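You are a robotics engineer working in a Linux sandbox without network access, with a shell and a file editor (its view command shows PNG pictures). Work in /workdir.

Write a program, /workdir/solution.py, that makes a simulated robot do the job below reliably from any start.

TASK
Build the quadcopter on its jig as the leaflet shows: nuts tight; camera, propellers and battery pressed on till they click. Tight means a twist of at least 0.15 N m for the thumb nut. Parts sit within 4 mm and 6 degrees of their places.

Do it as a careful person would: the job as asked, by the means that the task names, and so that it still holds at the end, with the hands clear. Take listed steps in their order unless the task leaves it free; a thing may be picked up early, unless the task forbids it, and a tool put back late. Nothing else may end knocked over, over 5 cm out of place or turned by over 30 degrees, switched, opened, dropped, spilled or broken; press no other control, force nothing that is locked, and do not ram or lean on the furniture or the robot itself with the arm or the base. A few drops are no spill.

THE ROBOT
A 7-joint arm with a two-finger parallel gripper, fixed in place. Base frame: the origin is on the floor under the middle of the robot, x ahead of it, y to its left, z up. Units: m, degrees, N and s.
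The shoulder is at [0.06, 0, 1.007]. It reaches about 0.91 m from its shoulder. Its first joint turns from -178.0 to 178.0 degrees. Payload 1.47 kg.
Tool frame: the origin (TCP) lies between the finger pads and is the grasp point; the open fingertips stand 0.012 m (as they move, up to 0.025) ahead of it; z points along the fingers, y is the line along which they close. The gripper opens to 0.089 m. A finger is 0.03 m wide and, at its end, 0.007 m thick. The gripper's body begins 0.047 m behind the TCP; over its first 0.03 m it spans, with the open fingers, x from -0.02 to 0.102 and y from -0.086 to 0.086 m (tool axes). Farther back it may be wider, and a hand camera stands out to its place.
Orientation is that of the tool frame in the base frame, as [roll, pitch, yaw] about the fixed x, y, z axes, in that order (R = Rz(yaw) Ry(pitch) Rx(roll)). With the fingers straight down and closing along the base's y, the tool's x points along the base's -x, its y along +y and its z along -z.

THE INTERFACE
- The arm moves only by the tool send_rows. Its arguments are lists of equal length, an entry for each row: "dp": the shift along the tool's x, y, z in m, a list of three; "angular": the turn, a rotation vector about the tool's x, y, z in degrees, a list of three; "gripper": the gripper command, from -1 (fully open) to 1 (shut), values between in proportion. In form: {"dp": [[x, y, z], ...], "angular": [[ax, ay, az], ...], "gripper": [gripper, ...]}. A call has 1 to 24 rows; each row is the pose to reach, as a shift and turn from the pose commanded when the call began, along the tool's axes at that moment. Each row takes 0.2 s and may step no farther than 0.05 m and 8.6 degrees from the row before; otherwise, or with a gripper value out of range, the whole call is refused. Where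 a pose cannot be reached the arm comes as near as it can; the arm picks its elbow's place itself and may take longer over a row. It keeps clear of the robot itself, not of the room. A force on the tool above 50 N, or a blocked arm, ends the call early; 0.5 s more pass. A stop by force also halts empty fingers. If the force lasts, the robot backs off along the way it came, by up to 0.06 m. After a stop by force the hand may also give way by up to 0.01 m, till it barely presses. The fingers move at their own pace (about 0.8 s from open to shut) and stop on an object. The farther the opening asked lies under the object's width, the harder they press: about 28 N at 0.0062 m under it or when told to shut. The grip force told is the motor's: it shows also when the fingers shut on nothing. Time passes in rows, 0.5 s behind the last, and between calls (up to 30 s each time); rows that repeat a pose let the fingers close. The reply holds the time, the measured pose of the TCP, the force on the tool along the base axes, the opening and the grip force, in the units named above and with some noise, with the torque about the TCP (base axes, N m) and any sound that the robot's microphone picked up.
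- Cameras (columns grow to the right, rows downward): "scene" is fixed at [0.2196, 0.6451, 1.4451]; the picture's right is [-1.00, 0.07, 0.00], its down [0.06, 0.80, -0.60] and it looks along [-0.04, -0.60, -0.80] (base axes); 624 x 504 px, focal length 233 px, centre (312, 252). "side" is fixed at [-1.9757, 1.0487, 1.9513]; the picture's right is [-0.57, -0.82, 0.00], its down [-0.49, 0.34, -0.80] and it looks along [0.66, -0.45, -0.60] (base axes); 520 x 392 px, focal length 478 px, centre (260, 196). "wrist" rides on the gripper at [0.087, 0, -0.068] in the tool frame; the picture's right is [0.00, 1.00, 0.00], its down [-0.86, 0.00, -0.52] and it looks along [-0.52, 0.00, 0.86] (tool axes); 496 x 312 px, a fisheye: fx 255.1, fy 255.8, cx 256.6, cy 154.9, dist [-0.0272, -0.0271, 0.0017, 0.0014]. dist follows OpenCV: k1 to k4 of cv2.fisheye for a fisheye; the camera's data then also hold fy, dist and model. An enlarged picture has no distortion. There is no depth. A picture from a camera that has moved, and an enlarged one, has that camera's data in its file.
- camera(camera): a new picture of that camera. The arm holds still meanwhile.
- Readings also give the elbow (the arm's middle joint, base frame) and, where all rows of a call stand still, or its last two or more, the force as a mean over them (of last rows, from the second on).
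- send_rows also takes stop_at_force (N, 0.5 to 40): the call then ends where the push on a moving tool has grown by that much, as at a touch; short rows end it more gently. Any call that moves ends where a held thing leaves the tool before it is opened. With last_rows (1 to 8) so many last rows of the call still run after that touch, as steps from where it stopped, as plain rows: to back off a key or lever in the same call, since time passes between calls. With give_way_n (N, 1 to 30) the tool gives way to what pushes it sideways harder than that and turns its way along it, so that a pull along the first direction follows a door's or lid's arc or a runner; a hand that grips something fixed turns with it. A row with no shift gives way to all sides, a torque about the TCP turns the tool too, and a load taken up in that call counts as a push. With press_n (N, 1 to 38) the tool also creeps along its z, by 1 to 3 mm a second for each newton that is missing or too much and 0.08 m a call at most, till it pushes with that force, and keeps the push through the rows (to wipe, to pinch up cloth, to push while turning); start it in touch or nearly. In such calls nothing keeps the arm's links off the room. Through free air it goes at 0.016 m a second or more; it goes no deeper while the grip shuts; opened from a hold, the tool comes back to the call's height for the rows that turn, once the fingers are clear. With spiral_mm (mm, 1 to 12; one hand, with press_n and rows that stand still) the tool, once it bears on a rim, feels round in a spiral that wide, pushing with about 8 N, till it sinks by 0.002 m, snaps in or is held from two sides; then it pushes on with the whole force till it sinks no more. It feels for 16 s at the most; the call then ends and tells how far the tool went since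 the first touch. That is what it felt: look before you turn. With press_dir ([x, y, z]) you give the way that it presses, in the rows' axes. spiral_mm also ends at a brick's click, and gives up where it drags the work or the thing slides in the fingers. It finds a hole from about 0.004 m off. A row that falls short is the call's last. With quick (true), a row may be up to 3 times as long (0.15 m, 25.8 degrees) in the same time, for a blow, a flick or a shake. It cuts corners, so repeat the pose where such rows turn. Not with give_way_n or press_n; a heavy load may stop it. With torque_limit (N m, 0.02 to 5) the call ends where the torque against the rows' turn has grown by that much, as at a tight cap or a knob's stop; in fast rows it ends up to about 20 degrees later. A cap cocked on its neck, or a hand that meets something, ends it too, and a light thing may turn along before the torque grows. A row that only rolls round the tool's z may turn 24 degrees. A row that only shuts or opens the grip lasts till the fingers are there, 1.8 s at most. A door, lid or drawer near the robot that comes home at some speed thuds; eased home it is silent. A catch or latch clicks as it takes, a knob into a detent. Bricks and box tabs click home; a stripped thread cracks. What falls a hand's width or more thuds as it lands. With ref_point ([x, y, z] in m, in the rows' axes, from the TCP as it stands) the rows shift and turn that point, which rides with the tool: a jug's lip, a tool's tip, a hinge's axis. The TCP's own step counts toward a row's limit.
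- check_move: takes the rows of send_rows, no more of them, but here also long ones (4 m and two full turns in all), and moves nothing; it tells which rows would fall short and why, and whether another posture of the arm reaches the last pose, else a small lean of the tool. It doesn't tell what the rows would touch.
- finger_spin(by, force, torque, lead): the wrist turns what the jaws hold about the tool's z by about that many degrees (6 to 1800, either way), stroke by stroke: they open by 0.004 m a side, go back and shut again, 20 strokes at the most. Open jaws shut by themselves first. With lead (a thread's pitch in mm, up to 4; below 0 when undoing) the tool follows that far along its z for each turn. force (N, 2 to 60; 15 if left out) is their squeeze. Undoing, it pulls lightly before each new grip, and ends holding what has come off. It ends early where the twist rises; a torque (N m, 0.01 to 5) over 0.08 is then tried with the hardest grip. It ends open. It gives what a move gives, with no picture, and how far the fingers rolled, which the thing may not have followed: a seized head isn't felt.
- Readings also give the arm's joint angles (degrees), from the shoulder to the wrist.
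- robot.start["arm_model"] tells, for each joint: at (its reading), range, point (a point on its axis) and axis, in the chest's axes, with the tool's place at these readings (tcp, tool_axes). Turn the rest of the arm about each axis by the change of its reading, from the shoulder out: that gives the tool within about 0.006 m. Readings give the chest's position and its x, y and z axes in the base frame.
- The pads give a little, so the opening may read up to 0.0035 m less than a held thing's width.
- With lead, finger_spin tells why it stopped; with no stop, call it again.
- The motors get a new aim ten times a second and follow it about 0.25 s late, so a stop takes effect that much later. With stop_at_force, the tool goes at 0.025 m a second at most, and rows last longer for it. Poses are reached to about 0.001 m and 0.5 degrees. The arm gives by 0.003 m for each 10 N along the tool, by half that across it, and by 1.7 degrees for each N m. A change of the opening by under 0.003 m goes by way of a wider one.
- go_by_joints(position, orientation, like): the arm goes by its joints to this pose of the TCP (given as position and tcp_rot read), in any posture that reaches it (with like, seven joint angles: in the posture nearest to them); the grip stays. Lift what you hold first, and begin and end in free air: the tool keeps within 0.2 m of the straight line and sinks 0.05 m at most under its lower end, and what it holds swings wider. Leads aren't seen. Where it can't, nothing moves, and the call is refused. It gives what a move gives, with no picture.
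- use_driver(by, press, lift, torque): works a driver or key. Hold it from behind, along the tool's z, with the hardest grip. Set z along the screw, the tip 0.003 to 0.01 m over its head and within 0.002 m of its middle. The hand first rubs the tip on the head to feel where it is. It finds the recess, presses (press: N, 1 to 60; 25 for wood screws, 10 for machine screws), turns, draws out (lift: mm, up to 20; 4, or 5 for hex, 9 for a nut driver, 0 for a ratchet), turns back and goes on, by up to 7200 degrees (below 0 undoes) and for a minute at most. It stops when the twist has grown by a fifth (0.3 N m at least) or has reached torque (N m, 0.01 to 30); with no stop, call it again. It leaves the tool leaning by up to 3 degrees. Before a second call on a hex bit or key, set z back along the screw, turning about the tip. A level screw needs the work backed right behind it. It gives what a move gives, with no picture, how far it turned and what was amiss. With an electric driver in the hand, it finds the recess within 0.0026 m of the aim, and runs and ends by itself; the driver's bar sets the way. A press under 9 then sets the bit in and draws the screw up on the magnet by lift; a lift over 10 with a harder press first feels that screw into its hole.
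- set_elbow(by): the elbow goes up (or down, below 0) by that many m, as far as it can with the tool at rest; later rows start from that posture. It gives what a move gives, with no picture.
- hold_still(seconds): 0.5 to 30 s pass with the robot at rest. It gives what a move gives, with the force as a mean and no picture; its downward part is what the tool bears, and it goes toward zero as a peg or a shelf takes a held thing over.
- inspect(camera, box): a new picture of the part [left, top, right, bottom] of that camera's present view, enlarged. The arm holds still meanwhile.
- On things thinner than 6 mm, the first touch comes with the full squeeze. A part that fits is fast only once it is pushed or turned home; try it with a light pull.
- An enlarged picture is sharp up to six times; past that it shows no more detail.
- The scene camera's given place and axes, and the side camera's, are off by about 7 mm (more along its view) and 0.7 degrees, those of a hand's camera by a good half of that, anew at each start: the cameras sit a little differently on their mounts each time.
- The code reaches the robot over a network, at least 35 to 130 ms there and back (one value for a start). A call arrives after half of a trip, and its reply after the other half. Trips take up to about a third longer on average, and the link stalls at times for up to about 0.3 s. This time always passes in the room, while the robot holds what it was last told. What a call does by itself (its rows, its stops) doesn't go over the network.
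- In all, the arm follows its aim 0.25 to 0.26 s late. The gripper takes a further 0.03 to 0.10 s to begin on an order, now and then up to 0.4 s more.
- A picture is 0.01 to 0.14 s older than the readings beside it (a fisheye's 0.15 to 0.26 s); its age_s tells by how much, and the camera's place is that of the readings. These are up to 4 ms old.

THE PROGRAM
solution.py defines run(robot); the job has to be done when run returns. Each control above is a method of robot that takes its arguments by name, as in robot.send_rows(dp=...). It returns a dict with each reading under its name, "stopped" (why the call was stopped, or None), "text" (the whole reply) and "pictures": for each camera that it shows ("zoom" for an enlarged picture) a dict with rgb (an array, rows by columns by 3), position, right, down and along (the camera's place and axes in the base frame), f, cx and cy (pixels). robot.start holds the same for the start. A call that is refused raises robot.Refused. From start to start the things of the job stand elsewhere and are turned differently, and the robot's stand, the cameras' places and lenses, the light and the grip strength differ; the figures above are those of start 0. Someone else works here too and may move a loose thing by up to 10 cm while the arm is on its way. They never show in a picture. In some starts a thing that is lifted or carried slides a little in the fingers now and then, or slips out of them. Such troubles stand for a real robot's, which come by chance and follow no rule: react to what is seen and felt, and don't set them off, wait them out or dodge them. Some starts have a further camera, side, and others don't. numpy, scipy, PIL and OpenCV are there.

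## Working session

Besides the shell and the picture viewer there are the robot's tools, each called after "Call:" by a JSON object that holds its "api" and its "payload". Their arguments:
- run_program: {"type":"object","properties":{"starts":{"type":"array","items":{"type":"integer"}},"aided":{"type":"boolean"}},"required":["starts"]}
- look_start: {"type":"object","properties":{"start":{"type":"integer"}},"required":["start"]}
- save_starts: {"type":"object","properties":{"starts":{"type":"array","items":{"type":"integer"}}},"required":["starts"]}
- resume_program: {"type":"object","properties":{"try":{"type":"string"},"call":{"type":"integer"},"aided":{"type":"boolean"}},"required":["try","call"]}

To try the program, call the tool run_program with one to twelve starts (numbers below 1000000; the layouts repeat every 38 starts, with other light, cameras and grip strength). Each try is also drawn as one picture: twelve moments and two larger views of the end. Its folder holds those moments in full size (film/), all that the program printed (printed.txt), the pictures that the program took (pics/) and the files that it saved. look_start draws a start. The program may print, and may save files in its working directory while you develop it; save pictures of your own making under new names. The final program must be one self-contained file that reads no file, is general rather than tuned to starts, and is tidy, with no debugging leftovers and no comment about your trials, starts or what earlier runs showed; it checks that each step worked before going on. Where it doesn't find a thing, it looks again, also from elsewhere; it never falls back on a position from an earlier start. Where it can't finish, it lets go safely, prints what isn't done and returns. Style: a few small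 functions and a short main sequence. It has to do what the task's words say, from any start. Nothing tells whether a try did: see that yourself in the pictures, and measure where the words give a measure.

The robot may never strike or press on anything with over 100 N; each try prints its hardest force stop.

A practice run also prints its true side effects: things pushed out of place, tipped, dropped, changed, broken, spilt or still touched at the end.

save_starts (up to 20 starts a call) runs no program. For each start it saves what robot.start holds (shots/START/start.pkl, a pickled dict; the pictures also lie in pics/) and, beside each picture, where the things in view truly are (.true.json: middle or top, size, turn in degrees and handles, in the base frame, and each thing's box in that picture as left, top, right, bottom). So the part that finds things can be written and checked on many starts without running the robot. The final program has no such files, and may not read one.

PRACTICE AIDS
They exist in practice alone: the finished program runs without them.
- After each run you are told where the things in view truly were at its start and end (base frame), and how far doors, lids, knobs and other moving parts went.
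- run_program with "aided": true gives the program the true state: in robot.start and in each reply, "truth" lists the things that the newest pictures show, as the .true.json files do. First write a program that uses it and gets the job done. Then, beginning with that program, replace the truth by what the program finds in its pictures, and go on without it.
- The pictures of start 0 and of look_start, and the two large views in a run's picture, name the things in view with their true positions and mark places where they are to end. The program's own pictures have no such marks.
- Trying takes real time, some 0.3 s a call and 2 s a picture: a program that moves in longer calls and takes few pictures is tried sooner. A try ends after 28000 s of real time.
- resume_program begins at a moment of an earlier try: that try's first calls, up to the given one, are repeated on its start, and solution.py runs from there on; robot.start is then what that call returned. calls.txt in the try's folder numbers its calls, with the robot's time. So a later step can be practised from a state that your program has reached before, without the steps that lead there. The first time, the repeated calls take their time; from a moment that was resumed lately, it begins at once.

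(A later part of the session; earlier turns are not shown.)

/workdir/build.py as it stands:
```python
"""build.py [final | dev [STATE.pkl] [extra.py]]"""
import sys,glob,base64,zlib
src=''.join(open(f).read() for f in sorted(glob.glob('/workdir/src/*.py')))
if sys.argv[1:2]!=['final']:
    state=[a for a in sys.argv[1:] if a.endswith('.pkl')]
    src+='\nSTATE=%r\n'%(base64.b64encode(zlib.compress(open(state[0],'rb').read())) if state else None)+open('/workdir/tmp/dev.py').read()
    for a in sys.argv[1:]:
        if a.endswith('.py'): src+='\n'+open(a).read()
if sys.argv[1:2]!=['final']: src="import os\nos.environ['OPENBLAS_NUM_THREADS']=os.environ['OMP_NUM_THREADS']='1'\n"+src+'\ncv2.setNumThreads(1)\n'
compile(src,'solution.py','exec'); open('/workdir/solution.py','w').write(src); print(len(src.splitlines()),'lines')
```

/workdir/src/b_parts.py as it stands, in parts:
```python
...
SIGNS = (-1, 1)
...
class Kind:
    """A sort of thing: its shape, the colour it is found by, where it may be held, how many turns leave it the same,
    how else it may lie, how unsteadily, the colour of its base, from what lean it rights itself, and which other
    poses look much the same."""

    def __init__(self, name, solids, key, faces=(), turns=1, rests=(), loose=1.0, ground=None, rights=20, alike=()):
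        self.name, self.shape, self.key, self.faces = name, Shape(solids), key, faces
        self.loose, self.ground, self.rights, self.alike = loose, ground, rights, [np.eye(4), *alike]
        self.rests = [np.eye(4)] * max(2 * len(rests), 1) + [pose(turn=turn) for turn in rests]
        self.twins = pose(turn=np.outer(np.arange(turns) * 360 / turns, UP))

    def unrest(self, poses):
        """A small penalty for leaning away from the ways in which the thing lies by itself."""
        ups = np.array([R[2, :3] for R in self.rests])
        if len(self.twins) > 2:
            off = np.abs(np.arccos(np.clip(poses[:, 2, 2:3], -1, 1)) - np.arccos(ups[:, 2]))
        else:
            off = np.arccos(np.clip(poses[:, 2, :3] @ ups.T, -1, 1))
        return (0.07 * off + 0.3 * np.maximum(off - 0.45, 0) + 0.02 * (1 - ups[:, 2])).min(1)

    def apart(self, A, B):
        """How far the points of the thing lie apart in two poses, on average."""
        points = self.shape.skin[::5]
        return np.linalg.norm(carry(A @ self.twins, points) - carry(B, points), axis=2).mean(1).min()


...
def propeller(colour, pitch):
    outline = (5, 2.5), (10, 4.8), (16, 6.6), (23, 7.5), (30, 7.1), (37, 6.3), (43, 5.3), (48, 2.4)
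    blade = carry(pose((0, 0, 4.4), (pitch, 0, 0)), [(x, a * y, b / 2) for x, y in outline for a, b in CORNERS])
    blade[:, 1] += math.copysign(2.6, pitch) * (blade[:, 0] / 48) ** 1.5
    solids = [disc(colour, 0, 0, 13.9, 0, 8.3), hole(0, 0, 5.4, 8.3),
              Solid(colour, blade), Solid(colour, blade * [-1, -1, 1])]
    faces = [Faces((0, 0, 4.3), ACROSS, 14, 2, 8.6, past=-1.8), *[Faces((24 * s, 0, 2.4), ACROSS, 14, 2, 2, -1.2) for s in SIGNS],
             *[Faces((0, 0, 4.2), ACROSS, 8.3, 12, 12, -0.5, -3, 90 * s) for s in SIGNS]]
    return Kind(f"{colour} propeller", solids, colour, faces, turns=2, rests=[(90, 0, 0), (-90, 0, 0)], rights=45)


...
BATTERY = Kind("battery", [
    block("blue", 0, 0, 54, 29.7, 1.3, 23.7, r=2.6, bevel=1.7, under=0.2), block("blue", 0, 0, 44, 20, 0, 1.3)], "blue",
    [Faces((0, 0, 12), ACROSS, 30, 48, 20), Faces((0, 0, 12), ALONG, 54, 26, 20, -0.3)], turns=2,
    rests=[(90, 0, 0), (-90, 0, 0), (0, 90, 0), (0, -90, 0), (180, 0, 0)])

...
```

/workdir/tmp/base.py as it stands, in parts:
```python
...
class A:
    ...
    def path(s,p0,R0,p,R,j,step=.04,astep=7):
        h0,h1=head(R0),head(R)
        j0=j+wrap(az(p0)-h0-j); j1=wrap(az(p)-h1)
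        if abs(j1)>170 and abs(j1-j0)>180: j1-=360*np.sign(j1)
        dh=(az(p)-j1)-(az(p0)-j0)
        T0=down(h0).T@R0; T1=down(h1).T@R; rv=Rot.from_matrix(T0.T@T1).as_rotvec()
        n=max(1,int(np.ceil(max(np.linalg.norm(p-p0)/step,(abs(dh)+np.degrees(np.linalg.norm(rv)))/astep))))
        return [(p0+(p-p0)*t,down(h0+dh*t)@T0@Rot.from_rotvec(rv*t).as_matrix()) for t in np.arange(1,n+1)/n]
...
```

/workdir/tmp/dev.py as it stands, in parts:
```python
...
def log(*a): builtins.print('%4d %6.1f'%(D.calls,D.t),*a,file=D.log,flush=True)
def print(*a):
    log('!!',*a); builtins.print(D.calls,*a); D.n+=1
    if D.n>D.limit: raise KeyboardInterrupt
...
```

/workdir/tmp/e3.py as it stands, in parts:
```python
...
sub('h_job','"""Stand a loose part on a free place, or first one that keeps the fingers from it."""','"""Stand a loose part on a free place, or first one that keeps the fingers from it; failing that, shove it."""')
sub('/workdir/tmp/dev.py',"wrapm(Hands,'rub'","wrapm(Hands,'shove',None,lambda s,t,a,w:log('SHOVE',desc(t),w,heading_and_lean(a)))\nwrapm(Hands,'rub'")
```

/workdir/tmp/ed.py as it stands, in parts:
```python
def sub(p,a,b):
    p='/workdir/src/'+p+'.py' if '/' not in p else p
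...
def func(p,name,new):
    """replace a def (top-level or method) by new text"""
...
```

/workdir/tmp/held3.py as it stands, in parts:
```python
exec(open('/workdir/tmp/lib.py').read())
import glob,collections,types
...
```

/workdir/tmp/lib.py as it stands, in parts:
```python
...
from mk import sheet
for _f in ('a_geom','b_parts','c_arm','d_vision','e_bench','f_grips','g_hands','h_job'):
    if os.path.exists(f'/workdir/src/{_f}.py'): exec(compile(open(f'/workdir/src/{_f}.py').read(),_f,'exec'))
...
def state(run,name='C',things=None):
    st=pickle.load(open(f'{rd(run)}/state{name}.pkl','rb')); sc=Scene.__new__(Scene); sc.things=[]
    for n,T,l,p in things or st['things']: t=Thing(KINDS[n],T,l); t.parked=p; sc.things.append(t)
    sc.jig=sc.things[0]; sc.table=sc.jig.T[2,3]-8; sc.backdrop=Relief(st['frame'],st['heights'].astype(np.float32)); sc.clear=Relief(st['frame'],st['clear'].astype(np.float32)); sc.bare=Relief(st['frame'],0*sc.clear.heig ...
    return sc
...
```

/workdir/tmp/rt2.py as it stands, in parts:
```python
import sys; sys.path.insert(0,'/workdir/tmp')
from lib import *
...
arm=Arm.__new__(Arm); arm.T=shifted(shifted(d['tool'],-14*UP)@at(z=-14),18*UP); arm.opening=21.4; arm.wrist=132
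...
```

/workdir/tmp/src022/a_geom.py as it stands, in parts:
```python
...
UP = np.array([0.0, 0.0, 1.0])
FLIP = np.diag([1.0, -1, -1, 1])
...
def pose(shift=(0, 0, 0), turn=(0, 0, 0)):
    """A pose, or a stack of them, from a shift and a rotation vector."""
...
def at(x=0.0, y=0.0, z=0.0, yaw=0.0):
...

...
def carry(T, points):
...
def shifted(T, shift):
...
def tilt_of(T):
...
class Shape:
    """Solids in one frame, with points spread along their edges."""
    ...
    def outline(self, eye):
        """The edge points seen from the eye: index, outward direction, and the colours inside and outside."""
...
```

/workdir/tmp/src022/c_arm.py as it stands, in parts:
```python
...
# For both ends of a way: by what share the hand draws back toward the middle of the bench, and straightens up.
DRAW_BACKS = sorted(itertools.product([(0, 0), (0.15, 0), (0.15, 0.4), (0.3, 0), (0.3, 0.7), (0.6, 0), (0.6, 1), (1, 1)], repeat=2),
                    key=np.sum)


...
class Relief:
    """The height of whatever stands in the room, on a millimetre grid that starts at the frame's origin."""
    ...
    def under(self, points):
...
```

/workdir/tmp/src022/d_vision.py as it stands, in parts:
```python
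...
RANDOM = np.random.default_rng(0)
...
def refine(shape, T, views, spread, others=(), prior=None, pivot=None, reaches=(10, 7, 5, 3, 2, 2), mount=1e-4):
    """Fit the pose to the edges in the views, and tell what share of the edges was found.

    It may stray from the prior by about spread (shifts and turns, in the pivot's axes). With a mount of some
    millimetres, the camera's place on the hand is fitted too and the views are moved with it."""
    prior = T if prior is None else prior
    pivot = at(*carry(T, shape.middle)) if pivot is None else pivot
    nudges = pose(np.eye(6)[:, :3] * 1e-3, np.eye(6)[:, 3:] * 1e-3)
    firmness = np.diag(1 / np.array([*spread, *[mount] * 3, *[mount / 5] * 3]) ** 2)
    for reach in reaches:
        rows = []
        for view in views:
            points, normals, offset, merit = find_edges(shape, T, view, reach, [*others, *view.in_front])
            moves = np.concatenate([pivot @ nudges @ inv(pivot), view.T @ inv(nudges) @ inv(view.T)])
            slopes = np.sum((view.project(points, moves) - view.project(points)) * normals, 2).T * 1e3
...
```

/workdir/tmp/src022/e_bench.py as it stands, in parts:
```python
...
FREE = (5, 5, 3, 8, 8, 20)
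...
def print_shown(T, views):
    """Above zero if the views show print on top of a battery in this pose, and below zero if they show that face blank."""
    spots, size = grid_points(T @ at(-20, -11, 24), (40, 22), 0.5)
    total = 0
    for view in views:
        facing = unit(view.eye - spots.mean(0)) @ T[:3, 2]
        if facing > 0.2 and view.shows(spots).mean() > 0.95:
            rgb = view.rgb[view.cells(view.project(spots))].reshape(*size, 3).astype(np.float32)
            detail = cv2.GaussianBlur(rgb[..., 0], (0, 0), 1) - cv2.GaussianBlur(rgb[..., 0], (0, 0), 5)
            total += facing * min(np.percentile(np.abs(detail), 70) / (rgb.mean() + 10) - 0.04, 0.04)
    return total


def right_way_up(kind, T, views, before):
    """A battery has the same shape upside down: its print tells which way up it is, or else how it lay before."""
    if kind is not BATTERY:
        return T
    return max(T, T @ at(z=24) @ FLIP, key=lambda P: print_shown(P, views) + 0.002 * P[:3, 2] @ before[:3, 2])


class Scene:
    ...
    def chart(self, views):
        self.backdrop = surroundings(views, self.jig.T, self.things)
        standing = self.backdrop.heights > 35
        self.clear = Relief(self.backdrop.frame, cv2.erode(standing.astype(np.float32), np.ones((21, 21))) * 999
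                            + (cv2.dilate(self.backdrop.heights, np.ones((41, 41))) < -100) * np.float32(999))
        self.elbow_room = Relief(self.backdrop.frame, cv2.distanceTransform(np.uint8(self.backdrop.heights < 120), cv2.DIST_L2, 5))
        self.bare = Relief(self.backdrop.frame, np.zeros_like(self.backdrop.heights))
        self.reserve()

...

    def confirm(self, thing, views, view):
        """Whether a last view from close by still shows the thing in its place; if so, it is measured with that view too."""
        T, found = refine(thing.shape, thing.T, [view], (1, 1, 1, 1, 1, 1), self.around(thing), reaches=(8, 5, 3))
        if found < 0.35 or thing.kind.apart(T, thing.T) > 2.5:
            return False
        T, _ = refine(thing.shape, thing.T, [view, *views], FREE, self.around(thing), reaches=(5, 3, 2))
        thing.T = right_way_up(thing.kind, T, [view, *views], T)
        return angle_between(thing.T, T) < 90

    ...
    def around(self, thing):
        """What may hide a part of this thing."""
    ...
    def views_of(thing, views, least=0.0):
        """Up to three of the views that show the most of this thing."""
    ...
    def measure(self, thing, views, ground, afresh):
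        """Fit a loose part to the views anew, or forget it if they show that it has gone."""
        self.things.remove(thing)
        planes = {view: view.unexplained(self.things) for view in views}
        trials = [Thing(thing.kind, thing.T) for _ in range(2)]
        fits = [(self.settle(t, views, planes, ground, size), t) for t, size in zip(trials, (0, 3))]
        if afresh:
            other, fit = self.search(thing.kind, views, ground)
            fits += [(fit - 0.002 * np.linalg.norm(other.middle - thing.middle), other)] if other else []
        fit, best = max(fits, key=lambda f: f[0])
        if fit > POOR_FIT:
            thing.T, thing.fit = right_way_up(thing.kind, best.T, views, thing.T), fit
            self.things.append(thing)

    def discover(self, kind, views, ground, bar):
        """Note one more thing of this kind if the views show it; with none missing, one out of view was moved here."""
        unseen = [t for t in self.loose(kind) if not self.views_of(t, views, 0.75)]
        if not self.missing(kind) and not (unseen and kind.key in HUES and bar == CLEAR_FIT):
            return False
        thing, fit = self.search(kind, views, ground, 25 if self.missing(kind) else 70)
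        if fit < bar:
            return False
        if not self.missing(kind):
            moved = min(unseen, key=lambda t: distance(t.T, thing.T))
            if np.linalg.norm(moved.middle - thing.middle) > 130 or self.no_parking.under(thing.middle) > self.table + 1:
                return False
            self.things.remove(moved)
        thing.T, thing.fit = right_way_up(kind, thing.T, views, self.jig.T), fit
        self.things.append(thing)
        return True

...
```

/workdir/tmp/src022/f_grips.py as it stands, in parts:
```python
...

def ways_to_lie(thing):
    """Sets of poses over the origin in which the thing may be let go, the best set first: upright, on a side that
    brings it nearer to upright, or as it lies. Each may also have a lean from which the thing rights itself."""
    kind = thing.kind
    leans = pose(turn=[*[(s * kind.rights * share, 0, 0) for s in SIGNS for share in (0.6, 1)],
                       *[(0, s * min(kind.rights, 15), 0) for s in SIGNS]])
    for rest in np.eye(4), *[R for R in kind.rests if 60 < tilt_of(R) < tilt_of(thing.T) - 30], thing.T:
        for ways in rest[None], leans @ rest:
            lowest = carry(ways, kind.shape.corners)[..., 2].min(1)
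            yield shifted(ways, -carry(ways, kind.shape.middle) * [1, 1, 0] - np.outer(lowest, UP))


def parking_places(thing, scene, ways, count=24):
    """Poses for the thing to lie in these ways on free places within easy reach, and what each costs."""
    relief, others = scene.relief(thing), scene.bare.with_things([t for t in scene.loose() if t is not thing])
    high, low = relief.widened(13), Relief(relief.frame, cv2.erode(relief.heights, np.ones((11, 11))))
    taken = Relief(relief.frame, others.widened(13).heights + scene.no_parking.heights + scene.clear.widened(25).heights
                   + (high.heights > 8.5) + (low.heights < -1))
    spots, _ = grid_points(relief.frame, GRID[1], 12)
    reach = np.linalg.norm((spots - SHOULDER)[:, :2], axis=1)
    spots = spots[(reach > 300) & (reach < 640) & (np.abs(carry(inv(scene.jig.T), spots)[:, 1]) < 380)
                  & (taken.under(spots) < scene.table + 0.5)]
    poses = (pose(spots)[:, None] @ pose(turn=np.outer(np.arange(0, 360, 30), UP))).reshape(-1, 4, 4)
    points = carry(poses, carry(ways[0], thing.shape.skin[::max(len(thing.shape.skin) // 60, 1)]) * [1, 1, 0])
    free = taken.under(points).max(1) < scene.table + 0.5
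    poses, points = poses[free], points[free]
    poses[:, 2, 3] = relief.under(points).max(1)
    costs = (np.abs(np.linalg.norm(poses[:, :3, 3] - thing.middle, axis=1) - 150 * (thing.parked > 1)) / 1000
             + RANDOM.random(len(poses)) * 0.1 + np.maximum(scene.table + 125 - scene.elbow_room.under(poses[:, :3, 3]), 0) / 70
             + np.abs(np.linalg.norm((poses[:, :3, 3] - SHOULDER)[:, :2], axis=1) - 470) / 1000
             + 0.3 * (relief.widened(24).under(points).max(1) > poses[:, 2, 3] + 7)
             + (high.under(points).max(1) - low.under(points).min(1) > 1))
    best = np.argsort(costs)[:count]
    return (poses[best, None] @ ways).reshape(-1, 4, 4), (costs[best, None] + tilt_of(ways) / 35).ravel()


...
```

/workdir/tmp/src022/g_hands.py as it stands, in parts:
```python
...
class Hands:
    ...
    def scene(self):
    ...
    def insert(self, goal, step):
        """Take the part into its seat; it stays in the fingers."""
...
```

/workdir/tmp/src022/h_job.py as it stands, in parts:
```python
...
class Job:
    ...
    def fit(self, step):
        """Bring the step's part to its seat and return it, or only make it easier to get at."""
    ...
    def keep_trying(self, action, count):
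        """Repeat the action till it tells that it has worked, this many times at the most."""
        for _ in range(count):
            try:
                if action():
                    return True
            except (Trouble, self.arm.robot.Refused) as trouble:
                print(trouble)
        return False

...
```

```bash
cd /workdir && cat > tmp/e2.py <<'E'
import sys; sys.path.insert(0,'/workdir/tmp')
from ed import *
sub('b_parts','''    how else it may lie, how unsteadily, the colour of its base, from what lean it rights itself, and which other
    poses look much the same."""

    def __init__(self, name, solids, key, faces=(), turns=1, rests=(), loose=1.0, ground=None, rights=20, alike=()):
        self.name, self.shape, self.key, self.faces = name, Shape(solids), key, faces
''','''    how else it may lie, how unsteadily, the colour of its base, from what lean it rights itself, which other
    poses look much the same, and which turns it over within the same outline."""

    def __init__(self, name, solids, key, faces=(), turns=1, rests=(), loose=1.0, ground=None, rights=20, alike=(), over=None):
        self.name, self.shape, self.key, self.faces, self.over = name, Shape(solids), key, faces, over
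''')
sub('b_parts','''    return Kind(f"{colour} propeller", solids, colour, faces, turns=2, rests=[(90, 0, 0), (-90, 0, 0)], rights=45)''',
'''    return Kind(f"{colour} propeller", solids, colour, faces, turns=2, rests=[(90, 0, 0), (-90, 0, 0), (180, 0, 0)], rights=45,
                over=at(z=8.3, yaw=math.copysign(5.2, pitch)) @ FLIP)''')
sub('b_parts','''(0, 90, 0), (0, -90, 0), (180, 0, 0)])''','''(0, 90, 0), (0, -90, 0), (180, 0, 0)], over=at(z=24) @ FLIP)''')
func('e_bench','right_way_up','')
sub('e_bench','''    return total




class''','''    return total


class''')
sub('e_bench','''    def confirm(self, thing, views, view):''','''    def right_way_up(self, thing, T, views):
        """The pose or the one turned over, going by a battery's print or by the sweep of a propeller's blades."""
        kind = thing.kind
        if kind.over is None:
            return T
        if kind is BATTERY:
            return max(T, T @ kind.over, key=lambda P: print_shown(P, views) + 0.002 * P[:3, 2] @ thing.T[:3, 2])
        fits = [refine(kind.shape, P, views, FREE, self.around(thing), reaches=(7, 5, 3, 2, 2)) for P in (T, T @ kind.over)]
        return max(fits, key=lambda fit: fit[1] + 0.02 * fit[0][2, 2])[0]

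    def confirm(self, thing, views, view):''')
sub('e_bench','thing.T = right_way_up(thing.kind, T, [view, *views], T)','thing.T = self.right_way_up(thing, T, [view, *views])')
sub('e_bench','right_way_up(thing.kind, best.T, views, thing.T), fit','self.right_way_up(thing, best.T, views), fit')
sub('e_bench','thing.T, thing.fit = right_way_up(kind, thing.T, views, self.jig.T), fit','thing.T, thing.fit = self.right_way_up(thing, thing.T, self.views_of(thing, views)), fit')
sub('e_bench','''        self.bare = Relief(''','''        self.inland = Relief(self.backdrop.frame, cv2.distanceTransform(np.uint8(self.backdrop.heights > -100), cv2.DIST_L2, 5))
        self.bare = Relief(''')
sub('d_vision','''    prior = T if prior is None else prior
''','''    if not views:
        return T, 0
    prior = T if prior is None else prior
''')
sub('c_arm','''DRAW_BACKS = sorted(itertools.product([(0, 0), (0.15, 0), (0.15, 0.4), (0.3, 0), (0.3, 0.7), (0.6, 0), (0.6, 1), (1, 1)], repeat=2),
                    key=np.sum)
''','''SHARES = (0, 0), (0.15, 0), (0.15, 0.4), (0.3, 0), (0.3, 0.7), (0.6, 0), (0.6, 1), (1, 1)
DRAW_BACKS = sorted(itertools.product(SHARES, repeat=2), key=np.sum) + [((0, 1), last) for last in SHARES]
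''')
func('f_grips','ways_to_lie','''
def ways_to_lie(thing):
    """Sets of poses over the origin in which the thing may be let go, the best set first: upright, on a side that
    brings it nearer to upright, stood up so that it topples onto its underside, or as it lies. The steady ones may
    also have a lean from which the thing rights itself."""
    kind, tilt = thing.kind, tilt_of(thing.T)
    leans = pose(turn=[*[(s * kind.rights * share, 0, 0) for s in SIGNS for share in (0.6, 1)],
                       *[(0, s * min(kind.rights, 15), 0) for s in SIGNS]])
    steady = [np.eye(4), *[R for R in kind.rests if 60 < tilt_of(R) < tilt - 30], thing.T]
    sets = [ways for rest in steady for ways in (rest[None], leans @ rest)]
    if tilt > 130:
        sets.insert(-2, pose(turn=[(0, s * angle, 0) for angle in (66, 75) for s in SIGNS]))
    for ways in sets:
        lowest = carry(ways, kind.shape.corners)[..., 2].min(1)
        yield shifted(ways, -carry(ways, kind.shape.middle) * [1, 1, 0] - np.outer(lowest, UP))
''')
sub('f_grips','''             + RANDOM.random(len(poses)) * 0.1 + np.maximum(scene.table + 125 - scene.elbow_room.under(poses[:, :3, 3]), 0) / 70
''','''             + RANDOM.random(len(poses)) * 0.1 + np.maximum(scene.table + 125 - scene.elbow_room.under(poses[:, :3, 3]), 0) / 70
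             + np.maximum(scene.table + 85 + min(tilt_of(ways[0]), 75) - scene.inland.under(poses[:, :3, 3]), 0) / 60
''')
sub('h_job','except (Trouble, self.arm.robot.Refused) as trouble:','except (Trouble, ValueError, self.arm.robot.Refused) as trouble:')
sub('/workdir/tmp/lib.py',"sc.st=st;","sc.inland=Relief(st['frame'],cv2.distanceTransform(np.uint8(sc.backdrop.heights>-100),cv2.DIST_L2,5)); sc.st=st;")
sub('/workdir/tmp/dev.py',"    log('!!',*a); builtins","    if a and isinstance(a[0],ValueError): log(traceback.format_exc())\n    log('!!',*a); builtins")
E
python tmp/e2.py && grep -n "right_way_up" src/*.py && sed -n 78,100p src/e_bench.py && python tmp/rt2.py | head -2; python tmp/fake.py 021_start40 1 0.05 | tail -8
```

```text
src/e_bench.py:189:    def right_way_up(self, thing, T, views):
src/e_bench.py:205:        thing.T = self.right_way_up(thing, T, [view, *views])
src/e_bench.py:290:            thing.T, thing.fit = self.right_way_up(thing, best.T, views), fit
src/e_bench.py:306:        thing.T, thing.fit = self.right_way_up(thing, thing.T, self.views_of(thing, views)), fit

def surroundings(views, jig, things):
    """The bench top, a wall just past its edges but for the front one, and all else that stands on it, as a relief."""
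    frame = jig @ at(z=-8) @ GRID[0]
    bare, tan, covered = table_mask(views, frame, things)
    outline = cv2.approxPolyDP(cv2.convexHull(cv2.findNonZero(bare.astype(np.uint8))), 2, True)
    top = cv2.fillConvexPoly(np.zeros(bare.shape, np.uint8), outline, 1) > 0
    strange = cv2.morphologyEx((top & ~bare & ~covered).astype(np.uint8), cv2.MORPH_OPEN, np.ones((4, 4)))
    upright = cv2.morphologyEx(strange, cv2.MORPH_OPEN, cv2.getStructuringElement(cv2.MORPH_ELLIPSE, (45, 45)))
    upright = cv2.dilate(upright, np.ones((35, 35))) * strange
    foreign = cv2.morphologyEx((tan & ~covered).astype(np.uint8), cv2.MORPH_OPEN, np.ones((7, 7)))
    foreign = cv2.morphologyEx(foreign, cv2.MORPH_CLOSE, np.ones((21, 21))) * strange
    heights = 30 * strange + 10 * foreign + np.minimum(5 * np.cumsum(upright[::-1], 0)[::-1], 290) * upright
    last = np.flatnonzero(top.sum(1) > 0.8 * top.sum(1).max())[-1] - 20
    front = (np.arange(len(top))[:, None] > last) & top[last]
    skirting = cv2.dilate(top.astype(np.uint8), np.ones((15, 15))) > 0
    heights = np.where(top, heights, np.where(front | skirting, -200, 1500)).astype(np.float32)
    return Relief(frame, cv2.resize(heights, GRID[1][::-1], interpolation=cv2.INTER_NEAREST))


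def print_shown(T, views):
    """Above zero if the views show print on top of a battery in this pose, and below zero if they show that face blank."""
    spots, size = grid_points(T @ at(-20, -11, 24), (40, 22), 0.5)
posture now (np.True_, np.float64(538.1083556179052), np.float64(136.72700210149873)) (np.float64(0.11190512767613356), array([ -0.19, -59.9 ,   0.  ])) [ 90.09 566.14 821.22]
True
pick yellow propeller w14 m1.19 drop0.0 pitch0 roll0 tip[0.  0.  1.8]
the fingers met something at the yellow propeller
pick yellow propeller w14 m1.34 drop0.0 pitch0 roll0 tip[0.  0.  1.8]
the fingers met something at the yellow propeller
pick yellow propeller w14 m1.33 drop0.0 pitch0 roll0 tip[-5.   0.   1.8]
pick battery w30 m0.36 drop1.0 pitch28 roll-0 tip[ 2.8 -0.   6.8]
pick battery w30 m1.34 drop0.0 pitch0 roll0 tip[0. 0. 6.]
calls 689 time 1302.999999999999
```

```bash
cd /workdir && python build.py && cp -r src tmp/src023
```

```text
2151 lines
```

Call:
{"api": "run_program", "payload": {"starts": [20,21,22,23,24,25,26,27,84,85]}}

```text
start 20: the program ran to its end; ended at 1645 s after 954 calls; force stops 0; side effects: none; picture: runs/023_start20/film.png
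truly, at the start (base frame, m): bottom plate middle [0.527, 0.322, 0.779], turned -41.0 degrees; red motor arm middle [0.378, 0.613, 0.757], turned 138.0 degrees; yellow motor arm middle [0.135, 0.592, 0.772], turned 80.0 degrees; yellow motor arm middle [0.273, 0.395, 0.763], turned 92.0 degrees; red motor arm middle [0.304, 0.517, 0.762], turned 160.0 degrees; spacer sleeve middle [0.318, 0.254, 0.752], turned -139.0 degrees; spacer sleeve middle [0.728, 0.355, 0.752], turned -109.0 degrees; clamp plate middle [0.592, 0.265, 0.766], turned -41.0 degrees; speed controller board middle [0.446, 0.232, 0.756], turned -41.0 degrees; flight controller board middle [0.496, 0.18, 0.756], turned -41.0 degrees; top plate middle [0.652, 0.213, 0.759], turned -41.0 degrees; red propeller middle [0.218, 0.315, 0.744], turned -32.0 degrees; yellow propeller middle [0.229, 0.667, 0.75], turned -93.0 degrees; yellow propeller middle [0.182, 0.767, 0.75], turned 30.0 degrees; red propeller middle [0.114, 0.668, 0.751], turned 133.0 degrees; thumb nut middle [0.59, 0.148, 0.752], turned -113.0 degrees
truly, at the end (base frame, m): bottom plate middle [0.385, 0.392, 0.783], turned -45.0 degrees; red motor arm middle [0.331, 0.402, 0.776], turned 176.0 degrees; yellow motor arm middle [0.396, 0.337, 0.776], turned -86.0 degrees; yellow motor arm middle [0.389, 0.462, 0.776], turned 96.0 degrees; red motor arm middle [0.455, 0.396, 0.776], turned -4.0 degrees; clamp plate middle [0.393, 0.399, 0.778], turned -45.0 degrees; speed controller board middle [0.397, 0.404, 0.774], turned -45.0 degrees; flight controller board middle [0.392, 0.399, 0.782], turned -45.0 degrees; top plate middle [0.393, 0.399, 0.798], turned -45.0 degrees; red propeller middle [0.293, 0.405, 0.788], turned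 177.0 degrees; yellow propeller middle [0.399, 0.299, 0.788], turned 92.0 degrees; yellow propeller middle [0.385, 0.5, 0.788], turned 96.0 degrees; red propeller middle [0.493, 0.393, 0.788], turned 176.0 degrees; thumb nut middle [0.424, 0.431, 0.803], turned 16.0 degrees; thumb nut middle [0.362, 0.368, 0.803], turned 105.0 degrees; nose camera middle [0.342, 0.348, 0.772], turned -44.0 degrees
237 the red motor arm slipped out of the fingers
343 the clamp plate slipped out of the fingers

start 21: the program ran to its end; ended at 1551 s after 922 calls; force stops 0; side effects: none; picture: runs/023_start21/film.png
truly, at the start (base frame, m): bottom plate middle [0.608, 0.433, 0.77], turned 62.0 degrees; red motor arm middle [0.198, 0.723, 0.759], turned -33.0 degrees; yellow motor arm middle [0.305, 0.539, 0.761], turned -79.0 degrees; yellow motor arm middle [0.372, 0.678, 0.759], turned -7.0 degrees; red motor arm middle [0.476, 0.57, 0.755], turned -148.0 degrees; spacer sleeve middle [0.459, 0.315, 0.76], turned 20.0 degrees; spacer sleeve middle [0.61, 0.1, 0.758], turned -27.0 degrees; clamp plate middle [0.682, 0.259, 0.766], turned -45.0 degrees; speed controller board middle [0.534, 0.236, 0.756], turned -45.0 degrees; flight controller board middle [0.581, 0.18, 0.756], turned -45.0 degrees; top plate middle [0.738, 0.202, 0.759], turned -45.0 degrees; red propeller middle [0.328, 0.359, 0.745], turned 158.0 degrees; yellow propeller middle [0.403, 0.587, 0.75], turned 44.0 degrees; yellow propeller middle [0.095, 0.549, 0.75], turned 55.0 degrees; red propeller middle [0.285, 0.684, 0.75], turned -39.0 degrees; thumb nut middle [0.738, 0.102, 0.746], turned 35.0 degrees
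truly, at the end (base frame, m): bottom plate middle [0.456, 0.392, 0.783], turned -45.0 degrees; red motor arm middle [0.401, 0.402, 0.776], turned 176.0 degrees; yellow motor arm middle [0.46, 0.462, 0.776], turned 95.0 degrees; yellow motor arm middle [0.466, 0.338, 0.776], turned -86.0 degrees; red motor arm middle [0.526, 0.397, 0.776], turned -5.0 degrees; clamp plate middle [0.463, 0.399, 0.778], turned -45.0 degrees; speed controller board middle [0.468, 0.404, 0.774], turned -44.0 degrees; flight controller board middle [0.463, 0.399, 0.782], turned -44.0 degrees; top plate middle [0.463, 0.399, 0.798], turned 135.0 degrees; red propeller middle [0.363, 0.405, 0.788], turned -3.0 degrees; yellow propeller middle [0.457, 0.5, 0.788], turned 94.0 degrees; yellow propeller middle [0.469, 0.299, 0.788], turned 93.0 degrees; red propeller middle [0.564, 0.393, 0.788], turned 176.0 degrees; thumb nut middle [0.494, 0.431, 0.803], turned 55.0 degrees; thumb nut middle [0.432, 0.369, 0.803], turned 168.0 degrees; nose camera middle [0.412, 0.348, 0.772], turned -45.0 degrees
76 the sleeve slipped out of the fingers
830 the yellow propeller slipped out of the fingers

start 22: the program ran to its end; ended at 1401 s after 839 calls; force stops 0; side effects: none; picture: runs/023_start22/film.png
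truly, at the start (base frame, m): bottom plate middle [0.621, 0.249, 0.779], turned -45.0 degrees; red motor arm middle [0.12, 0.57, 0.755], turned -138.0 degrees; yellow motor arm middle [0.2, 0.32, 0.755], turned 115.0 degrees; yellow motor arm middle [0.242, 0.638, 0.761], turned 173.0 degrees; red motor arm middle [0.323, 0.368, 0.761], turned -161.0 degrees; spacer sleeve middle [0.62, 0.432, 0.752], turned 156.0 degrees; spacer sleeve middle [0.439, 0.13, 0.752], turned -160.0 degrees; clamp plate middle [0.682, 0.188, 0.766], turned -45.0 degrees; speed controller board middle [0.534, 0.165, 0.756], turned -45.0 degrees; flight controller board middle [0.581, 0.11, 0.756], turned -45.0 degrees; top plate middle [0.738, 0.132, 0.759], turned -45.0 degrees; red propeller middle [0.351, 0.431, 0.75], turned 132.0 degrees; yellow propeller middle [0.404, 0.7, 0.744], turned 36.0 degrees; yellow propeller middle [0.268, 0.678, 0.75], turned -28.0 degrees; red propeller middle [0.564, 0.462, 0.744], turned -108.0 degrees; thumb nut middle [0.631, 0.065, 0.752], turned 73.0 degrees
truly, at the end (base frame, m): bottom plate middle [0.456, 0.321, 0.783], turned -45.0 degrees; red motor arm middle [0.401, 0.332, 0.776], turned 176.0 degrees; yellow motor arm middle [0.46, 0.391, 0.776], turned 96.0 degrees; yellow motor arm middle [0.467, 0.267, 0.776], turned -84.0 degrees; red motor arm middle [0.526, 0.326, 0.776], turned -5.0 degrees; clamp plate middle [0.463, 0.329, 0.778], turned -45.0 degrees; speed controller board middle [0.468, 0.333, 0.774], turned -45.0 degrees; flight controller board middle [0.463, 0.329, 0.782], turned -45.0 degrees; top plate middle [0.463, 0.329, 0.798], turned 135.0 degrees; red propeller middle [0.564, 0.323, 0.788], turned 176.0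 degrees; yellow propeller middle [0.471, 0.229, 0.788], turned 96.0 degrees; yellow propeller middle [0.456, 0.429, 0.788], turned 95.0 degrees; red propeller middle [0.363, 0.334, 0.788], turned -4.0 degrees; thumb nut middle [0.494, 0.36, 0.803], turned 125.0 degrees; thumb nut middle [0.432, 0.298, 0.803], turned 30.0 degrees; nose camera middle [0.412, 0.278, 0.772], turned -44.0 degrees
640 the yellow propeller has moved

start 23: the program ran to its end; ended at 1491 s after 897 calls; force stops 0; side effects: none; picture: runs/023_start23/film.png
truly, at the start (base frame, m): bottom plate middle [0.622, 0.262, 0.779], turned -45.0 degrees; red motor arm middle [0.221, 0.658, 0.761], turned 116.0 degrees; yellow motor arm middle [0.442, 0.45, 0.763], turned -115.0 degrees; yellow motor arm middle [0.176, 0.535, 0.766], turned -167.0 degrees; red motor arm middle [0.198, 0.355, 0.761], turned 65.0 degrees; spacer sleeve middle [0.506, 0.397, 0.76], turned 110.0 degrees; spacer sleeve middle [0.334, 0.2, 0.752], turned -173.0 degrees; clamp plate middle [0.687, 0.213, 0.766], turned -44.0 degrees; speed controller board middle [0.536, 0.178, 0.756], turned -45.0 degrees; flight controller board middle [0.582, 0.123, 0.756], turned -45.0 degrees; top plate middle [0.74, 0.145, 0.759], turned -45.0 degrees; red propeller middle [0.252, 0.531, 0.751], turned 153.0 degrees; yellow propeller middle [0.356, 0.682, 0.744], turned -155.0 degrees; yellow propeller middle [0.079, 0.438, 0.747], turned 149.0 degrees; red propeller middle [0.265, 0.276, 0.744], turned -71.0 degrees; thumb nut middle [0.851, 0.215, 0.746], turned -146.0 degrees
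truly, at the end (base frame, m): bottom plate middle [0.455, 0.321, 0.783], turned -45.0 degrees; red motor arm middle [0.525, 0.326, 0.776], turned -5.0 degrees; yellow motor arm middle [0.466, 0.267, 0.776], turned -85.0 degrees; yellow motor arm middle [0.459, 0.391, 0.776], turned 96.0 degrees; red motor arm middle [0.401, 0.332, 0.776], turned 176.0 degrees; clamp plate middle [0.463, 0.329, 0.778], turned -45.0 degrees; speed controller board middle [0.468, 0.333, 0.774], turned -45.0 degrees; flight controller board middle [0.463, 0.329, 0.782], turned -45.0 degrees; top plate middle [0.463, 0.329, 0.798], turned 135.0 degrees; red propeller middle [0.363, 0.335, 0.788], turned 176.0 degrees; yellow propeller middle [0.456, 0.429, 0.788], turned 95.0 degrees; yellow propeller middle [0.47, 0.229, 0.788], turned -86.0 degrees; red propeller middle [0.563, 0.322, 0.788], turned 176.0 degrees; thumb nut middle [0.494, 0.36, 0.803], turned -87.0 degrees; thumb nut middle [0.432, 0.298, 0.803], turned 14.0 degrees; nose camera middle [0.412, 0.278, 0.772], turned -45.0 degrees
137 the yellow motor arm has moved
405 there is no free way for the arm

start 24: the program ran to its end; ended at 1485 s after 875 calls; force stops 0; side effects: none; picture: runs/023_start24/film.png
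truly, at the start (base frame, m): bottom plate middle [0.354, 0.513, 0.772], turned -143.0 degrees; red motor arm middle [0.022, 0.482, 0.761], turned 175.0 degrees; yellow motor arm middle [0.175, 0.294, 0.758], turned -55.0 degrees; yellow motor arm middle [0.085, 0.596, 0.76], turned 177.0 degrees; red motor arm middle [0.185, 0.682, 0.762], turned -41.0 degrees; spacer sleeve middle [0.563, 0.105, 0.758], turned 121.0 degrees; spacer sleeve middle [0.562, -0.074, 0.752], turned -144.0 degrees; clamp plate middle [0.301, 0.216, 0.751], turned -136.0 degrees; speed controller board middle [0.464, 0.165, 0.756], turned -45.0 degrees; flight controller board middle [0.51, 0.11, 0.756], turned -45.0 degrees; top plate middle [0.668, 0.132, 0.759], turned -45.0 degrees; red propeller middle [0.257, 0.624, 0.75], turned 22.0 degrees; yellow propeller middle [0.268, 0.454, 0.75], turned 60.0 degrees; yellow propeller middle [0.424, 0.444, 0.748], turned 174.0 degrees; red propeller middle [0.174, 0.716, 0.745], turned -56.0 degrees; thumb nut middle [0.778, 0.258, 0.746], turned 153.0 degrees
truly, at the end (base frame, m): bottom plate middle [0.385, 0.322, 0.783], turned -45.0 degrees; red motor arm middle [0.455, 0.326, 0.776], turned -4.0 degrees; yellow motor arm middle [0.389, 0.392, 0.776], turned 95.0 degrees; yellow motor arm middle [0.397, 0.267, 0.776], turned -84.0 degrees; red motor arm middle [0.33, 0.332, 0.776], turned 176.0 degrees; clamp plate middle [0.393, 0.329, 0.778], turned 135.0 degrees; speed controller board middle [0.397, 0.333, 0.774], turned -45.0 degrees; flight controller board middle [0.393, 0.329, 0.782], turned -45.0 degrees; top plate middle [0.393, 0.329, 0.798], turned 135.0 degrees; red propeller middle [0.493, 0.323, 0.788], turned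 -3.0 degrees; yellow propeller middle [0.386, 0.43, 0.788], turned -86.0 degrees; yellow propeller middle [0.4, 0.229, 0.788], turned 95.0 degrees; red propeller middle [0.292, 0.335, 0.788], turned 176.0 degrees; thumb nut middle [0.424, 0.36, 0.803], turned -135.0 degrees; thumb nut middle [0.361, 0.298, 0.803], turned -126.0 degrees; nose camera middle [0.341, 0.278, 0.772], turned -45.0 degrees
93 there is no free way for the arm

start 25: the program ran to its end; ended at 1794 s after 1097 calls; force stops 0; side effects: none; picture: runs/023_start25/film.png
truly, at the start (base frame, m): bottom plate middle [0.704, 0.182, 0.777], turned 31.0 degrees; red motor arm middle [0.291, 0.62, 0.761], turned -134.0 degrees; yellow motor arm middle [0.424, 0.364, 0.762], turned 70.0 degrees; yellow motor arm middle [0.152, 0.358, 0.755], turned 127.0 degrees; red motor arm middle [0.375, 0.217, 0.755], turned -18.0 degrees; spacer sleeve middle [0.6, 0.03, 0.758], turned -158.0 degrees; spacer sleeve middle [0.866, 0.095, 0.752], turned -23.0 degrees; clamp plate middle [0.559, 0.404, 0.756], turned 101.0 degrees; speed controller board middle [0.57, 0.13, 0.756], turned -45.0 degrees; flight controller board middle [0.616, 0.074, 0.756], turned -45.0 degrees; top plate middle [0.774, 0.096, 0.759], turned -45.0 degrees; red propeller middle [0.515, 0.245, 0.752], turned -148.0 degrees; yellow propeller middle [0.431, 0.613, 0.744], turned 161.0 degrees; yellow propeller middle [0.393, 0.175, 0.744], turned -24.0 degrees; red propeller middle [0.301, 0.695, 0.744], turned -99.0 degrees; thumb nut middle [0.598, -0.092, 0.746], turned 79.0 degrees
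truly, at the end (base frame, m): bottom plate middle [0.491, 0.286, 0.783], turned -45.0 degrees; red motor arm middle [0.436, 0.296, 0.776], turned 176.0 degrees; yellow motor arm middle [0.495, 0.356, 0.776], turned 95.0 degrees; yellow motor arm middle [0.503, 0.232, 0.776], turned -84.0 degrees; red motor arm middle [0.561, 0.291, 0.776], turned -4.0 degrees; clamp plate middle [0.499, 0.293, 0.778], turned 135.0 degrees; speed controller board middle [0.503, 0.298, 0.774], turned -45.0 degrees; flight controller board middle [0.499, 0.294, 0.782], turned -44.0 degrees; top plate middle [0.498, 0.293, 0.798], turned -45.0 degrees; red propeller middle [0.599, 0.288, 0.788], turned 177.0 degrees; yellow propeller middle [0.492, 0.394, 0.788], turned -86.0 degrees; yellow propeller middle [0.507, 0.194, 0.788], turned -84.0 degrees; red propeller middle [0.398, 0.299, 0.788], turned 176.0 degrees; thumb nut middle [0.53, 0.325, 0.803], turned 15.0 degrees; thumb nut middle [0.467, 0.263, 0.803], turned -48.0 degrees; nose camera middle [0.447, 0.242, 0.772], turned -45.0 degrees
694 no thumb nut was found
767 the thumb nut slid in the fingers
932 the red propeller has moved

start 26: the program ran to its end; ended at 1605 s after 943 calls; force stops 0; side effects: none; picture: runs/023_start26/film.png
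truly, at the start (base frame, m): bottom plate middle [0.481, 0.481, 0.77], turned 75.0 degrees; red motor arm middle [0.349, 0.649, 0.755], turned 150.0 degrees; yellow motor arm middle [0.26, 0.529, 0.765], turned 71.0 degrees; yellow motor arm middle [0.204, 0.626, 0.761], turned 29.0 degrees; red motor arm middle [0.281, 0.342, 0.76], turned -58.0 degrees; spacer sleeve middle [0.336, 0.192, 0.752], turned -47.0 degrees; spacer sleeve middle [0.413, 0.079, 0.752], turned 11.0 degrees; clamp plate middle [0.633, 0.292, 0.766], turned 123.0 degrees; speed controller board middle [0.466, 0.253, 0.756], turned -45.0 degrees; flight controller board middle [0.512, 0.198, 0.756], turned -45.0 degrees; top plate middle [0.67, 0.219, 0.759], turned -45.0 degrees; red propeller middle [0.155, 0.705, 0.75], turned -64.0 degrees; yellow propeller middle [0.016, 0.519, 0.746], turned 9.0 degrees; yellow propeller middle [0.37, 0.795, 0.744], turned -51.0 degrees; red propeller middle [0.097, 0.394, 0.744], turned 131.0 degrees; thumb nut middle [0.532, 0.12, 0.752], turned -73.0 degrees
truly, at the end (base frame, m): bottom plate middle [0.385, 0.391, 0.783], turned -45.0 degrees; red motor arm middle [0.455, 0.396, 0.776], turned -4.0 degrees; yellow motor arm middle [0.39, 0.461, 0.776], turned 94.0 degrees; yellow motor arm middle [0.396, 0.337, 0.776], turned -85.0 degrees; red motor arm middle [0.33, 0.402, 0.776], turned 176.0 degrees; clamp plate middle [0.393, 0.399, 0.778], turned 135.0 degrees; speed controller board middle [0.397, 0.403, 0.774], turned -45.0 degrees; flight controller board middle [0.393, 0.399, 0.782], turned -45.0 degrees; top plate middle [0.393, 0.399, 0.798], turned -45.0 degrees; red propeller middle [0.292, 0.404, 0.788], turned 176.0 degrees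; yellow propeller middle [0.388, 0.5, 0.788], turned -87.0 degrees; yellow propeller middle [0.37, 0.795, 0.744], turned -51.0 degrees; red propeller middle [0.493, 0.393, 0.788], turned -4.0 degrees; thumb nut middle [0.424, 0.43, 0.803], turned 22.0 degrees; thumb nut middle [0.362, 0.368, 0.803], turned 1.0 degrees; nose camera middle [0.341, 0.348, 0.772], turned -45.0 degrees
112 the yellow motor arm has moved
484 the thumb nut slid in the fingers
688 the fingers cannot get at the yellow propeller
733 the red propeller slipped out of the fingers
799 the fingers cannot get at the yellow propeller
813 the fingers cannot get at the yellow propeller
825 the fingers cannot get at the yellow propeller
837 the fingers cannot get at the yellow propeller
849 the fingers cannot get at the yellow propeller
861 the fingers cannot get at the yellow propeller
873 the fingers cannot get at the yellow propeller
885 the fingers cannot get at the yellow propeller
897 the fingers cannot get at the yellow propeller
909 the fingers cannot get at the yellow propeller
921 the fingers cannot get at the yellow propeller
933 the fingers cannot get at the yellow propeller
943 the fingers cannot get at the yellow propeller
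046, in print
    if D.n>D.limit: raise KeyboardInterrupt
                    ^^^^^^^^^^^^^^^^^^^^^^^
KeyboardInterrupt

start 27: the program ran to its end; ended at 1363 s after 829 calls; force stops 0; side effects: none; picture: runs/023_start27/film.png
truly, at the start (base frame, m): bottom plate middle [0.559, 0.27, 0.779], turned -44.0 degrees; red motor arm middle [0.081, 0.369, 0.755], turned -27.0 degrees; yellow motor arm middle [0.143, 0.635, 0.761], turned -46.0 degrees; yellow motor arm middle [0.341, 0.547, 0.761], turned 175.0 degrees; red motor arm middle [0.212, 0.546, 0.761], turned 42.0 degrees; spacer sleeve middle [0.45, 0.006, 0.752], turned -158.0 degrees; spacer sleeve middle [0.328, 0.176, 0.752], turned 127.0 degrees; clamp plate middle [0.621, 0.21, 0.766], turned -44.0 degrees; speed controller board middle [0.474, 0.185, 0.756], turned -44.0 degrees; flight controller board middle [0.522, 0.13, 0.756], turned -44.0 degrees; top plate middle [0.679, 0.155, 0.759], turned -44.0 degrees; red propeller middle [0.273, 0.203, 0.744], turned -176.0 degrees; yellow propeller middle [0.018, 0.53, 0.746], turned 87.0 degrees; yellow propeller middle [0.52, 0.426, 0.744], turned -142.0 degrees; red propeller middle [0.33, 0.38, 0.752], turned 10.0 degrees; thumb nut middle [0.38, 0.063, 0.746], turned 162.0 degrees
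truly, at the end (base frame, m): bottom plate middle [0.385, 0.321, 0.783], turned -45.0 degrees; red motor arm middle [0.331, 0.332, 0.776], turned 176.0 degrees; yellow motor arm middle [0.389, 0.391, 0.776], turned 96.0 degrees; yellow motor arm middle [0.396, 0.267, 0.776], turned -84.0 degrees; red motor arm middle [0.455, 0.326, 0.776], turned -4.0 degrees; clamp plate middle [0.393, 0.328, 0.778], turned -45.0 degrees; speed controller board middle [0.397, 0.333, 0.774], turned -45.0 degrees; flight controller board middle [0.393, 0.328, 0.782], turned -45.0 degrees; top plate middle [0.393, 0.328, 0.798], turned 135.0 degrees; red propeller middle [0.494, 0.323, 0.788], turned -4.0 degrees; yellow propeller middle [0.385, 0.429, 0.788], turned 95.0 degrees; yellow propeller middle [0.4, 0.229, 0.788], turned 95.0 degrees; red propeller middle [0.293, 0.334, 0.788], turned -3.0 degrees; thumb nut middle [0.424, 0.36, 0.803], turned -158.0 degrees; thumb nut middle [0.362, 0.298, 0.803], turned -1.0 degrees; nose camera middle [0.342, 0.278, 0.772], turned -45.0 degrees
368 the camera slipped out of the fingers

start 84: the program ran to its end; ended at 1376 s after 812 calls; force stops 0; side effects: none; picture: runs/023_start84/film.png
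truly, at the start (base frame, m): bottom plate middle [0.433, 0.471, 0.769], turned 33.0 degrees; red motor arm middle [0.036, 0.645, 0.755], turned -122.0 degrees; yellow motor arm middle [0.25, 0.288, 0.755], turned -46.0 degrees; yellow motor arm middle [0.228, 0.612, 0.761], turned 5.0 degrees; red motor arm middle [0.095, 0.544, 0.768], turned 71.0 degrees; spacer sleeve middle [0.612, 0.051, 0.752], turned -129.0 degrees; spacer sleeve middle [0.353, 0.083, 0.752], turned 26.0 degrees; clamp plate middle [0.597, 0.303, 0.76], turned 128.0 degrees; speed controller board middle [0.428, 0.2, 0.756], turned -45.0 degrees; flight controller board middle [0.474, 0.145, 0.756], turned -45.0 degrees; top plate middle [0.632, 0.167, 0.759], turned -45.0 degrees; red propeller middle [0.306, 0.414, 0.752], turned 126.0 degrees; yellow propeller middle [0.163, 0.662, 0.75], turned 66.0 degrees; yellow propeller middle [-0.021, 0.487, 0.745], turned 108.0 degrees; red propeller middle [0.344, 0.55, 0.746], turned -118.0 degrees; thumb nut middle [0.304, 0.184, 0.746], turned 147.0 degrees
truly, at the end (base frame, m): bottom plate middle [0.349, 0.357, 0.783], turned -45.0 degrees; red motor arm middle [0.419, 0.362, 0.776], turned -4.0 degrees; yellow motor arm middle [0.361, 0.303, 0.776], turned -83.0 degrees; yellow motor arm middle [0.354, 0.427, 0.776], turned 94.0 degrees; red motor arm middle [0.294, 0.367, 0.776], turned 176.0 degrees; clamp plate middle [0.357, 0.365, 0.778], turned 135.0 degrees; speed controller board middle [0.362, 0.369, 0.774], turned -45.0 degrees; flight controller board middle [0.357, 0.365, 0.782], turned -45.0 degrees; top plate middle [0.357, 0.364, 0.798], turned -45.0 degrees; red propeller middle [0.457, 0.359, 0.788], turned -4.0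 degrees; yellow propeller middle [0.351, 0.465, 0.788], turned -86.0 degrees; yellow propeller middle [0.366, 0.265, 0.788], turned 97.0 degrees; red propeller middle [0.256, 0.369, 0.788], turned 177.0 degrees; thumb nut middle [0.388, 0.396, 0.803], turned -48.0 degrees; thumb nut middle [0.326, 0.333, 0.803], turned -109.0 degrees; nose camera middle [0.306, 0.313, 0.772], turned -45.0 degrees
765 there is no free way for the arm

start 85: the program ran to its end; ended at 1673 s after 994 calls; force stops 0; side effects: none; picture: runs/023_start85/film.png
truly, at the start (base frame, m): bottom plate middle [0.65, 0.223, 0.779], turned -41.0 degrees; red motor arm middle [0.315, 0.692, 0.76], turned -42.0 degrees; yellow motor arm middle [0.367, 0.502, 0.761], turned 179.0 degrees; yellow motor arm middle [0.29, 0.322, 0.759], turned -91.0 degrees; red motor arm middle [0.097, 0.463, 0.766], turned -79.0 degrees; spacer sleeve middle [0.225, 0.29, 0.752], turned -41.0 degrees; spacer sleeve middle [0.366, 0.153, 0.752], turned 5.0 degrees; clamp plate middle [0.686, -0.045, 0.754], turned 149.0 degrees; speed controller board middle [0.545, 0.141, 0.756], turned -50.0 degrees; flight controller board middle [0.587, 0.081, 0.756], turned -50.0 degrees; top plate middle [0.746, 0.09, 0.759], turned -50.0 degrees; red propeller middle [0.417, 0.225, 0.752], turned 34.0 degrees; yellow propeller middle [0.223, 0.563, 0.751], turned 136.0 degrees; yellow propeller middle [0.285, 0.726, 0.745], turned 119.0 degrees; red propeller middle [0.235, 0.646, 0.75], turned 95.0 degrees; thumb nut middle [0.597, 0.314, 0.751], turned 51.0 degrees
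truly, at the end (base frame, m): bottom plate middle [0.456, 0.321, 0.783], turned -45.0 degrees; red motor arm middle [0.401, 0.332, 0.776], turned 176.0 degrees; yellow motor arm middle [0.461, 0.391, 0.776], turned 95.0 degrees; yellow motor arm middle [0.467, 0.267, 0.776], turned -85.0 degrees; red motor arm middle [0.526, 0.326, 0.776], turned -4.0 degrees; clamp plate middle [0.464, 0.328, 0.778], turned -45.0 degrees; speed controller board middle [0.468, 0.333, 0.774], turned -45.0 degrees; flight controller board middle [0.463, 0.328, 0.782], turned -45.0 degrees; top plate middle [0.464, 0.329, 0.798], turned 135.0 degrees; red propeller middle [0.363, 0.335, 0.788], turned -3.0 degrees; yellow propeller middle [0.458, 0.429, 0.788], turned -86.0 degrees; yellow propeller middle [0.47, 0.229, 0.788], turned -86.0 degrees; red propeller middle [0.564, 0.323, 0.788], turned -4.0 degrees; thumb nut middle [0.433, 0.298, 0.803], turned 83.0 degrees; thumb nut middle [0.495, 0.36, 0.803], turned -85.0 degrees; nose camera middle [0.412, 0.278, 0.772], turned -45.0 degrees
170 the red motor arm has moved
847 the yellow propeller does not go into its seat
```

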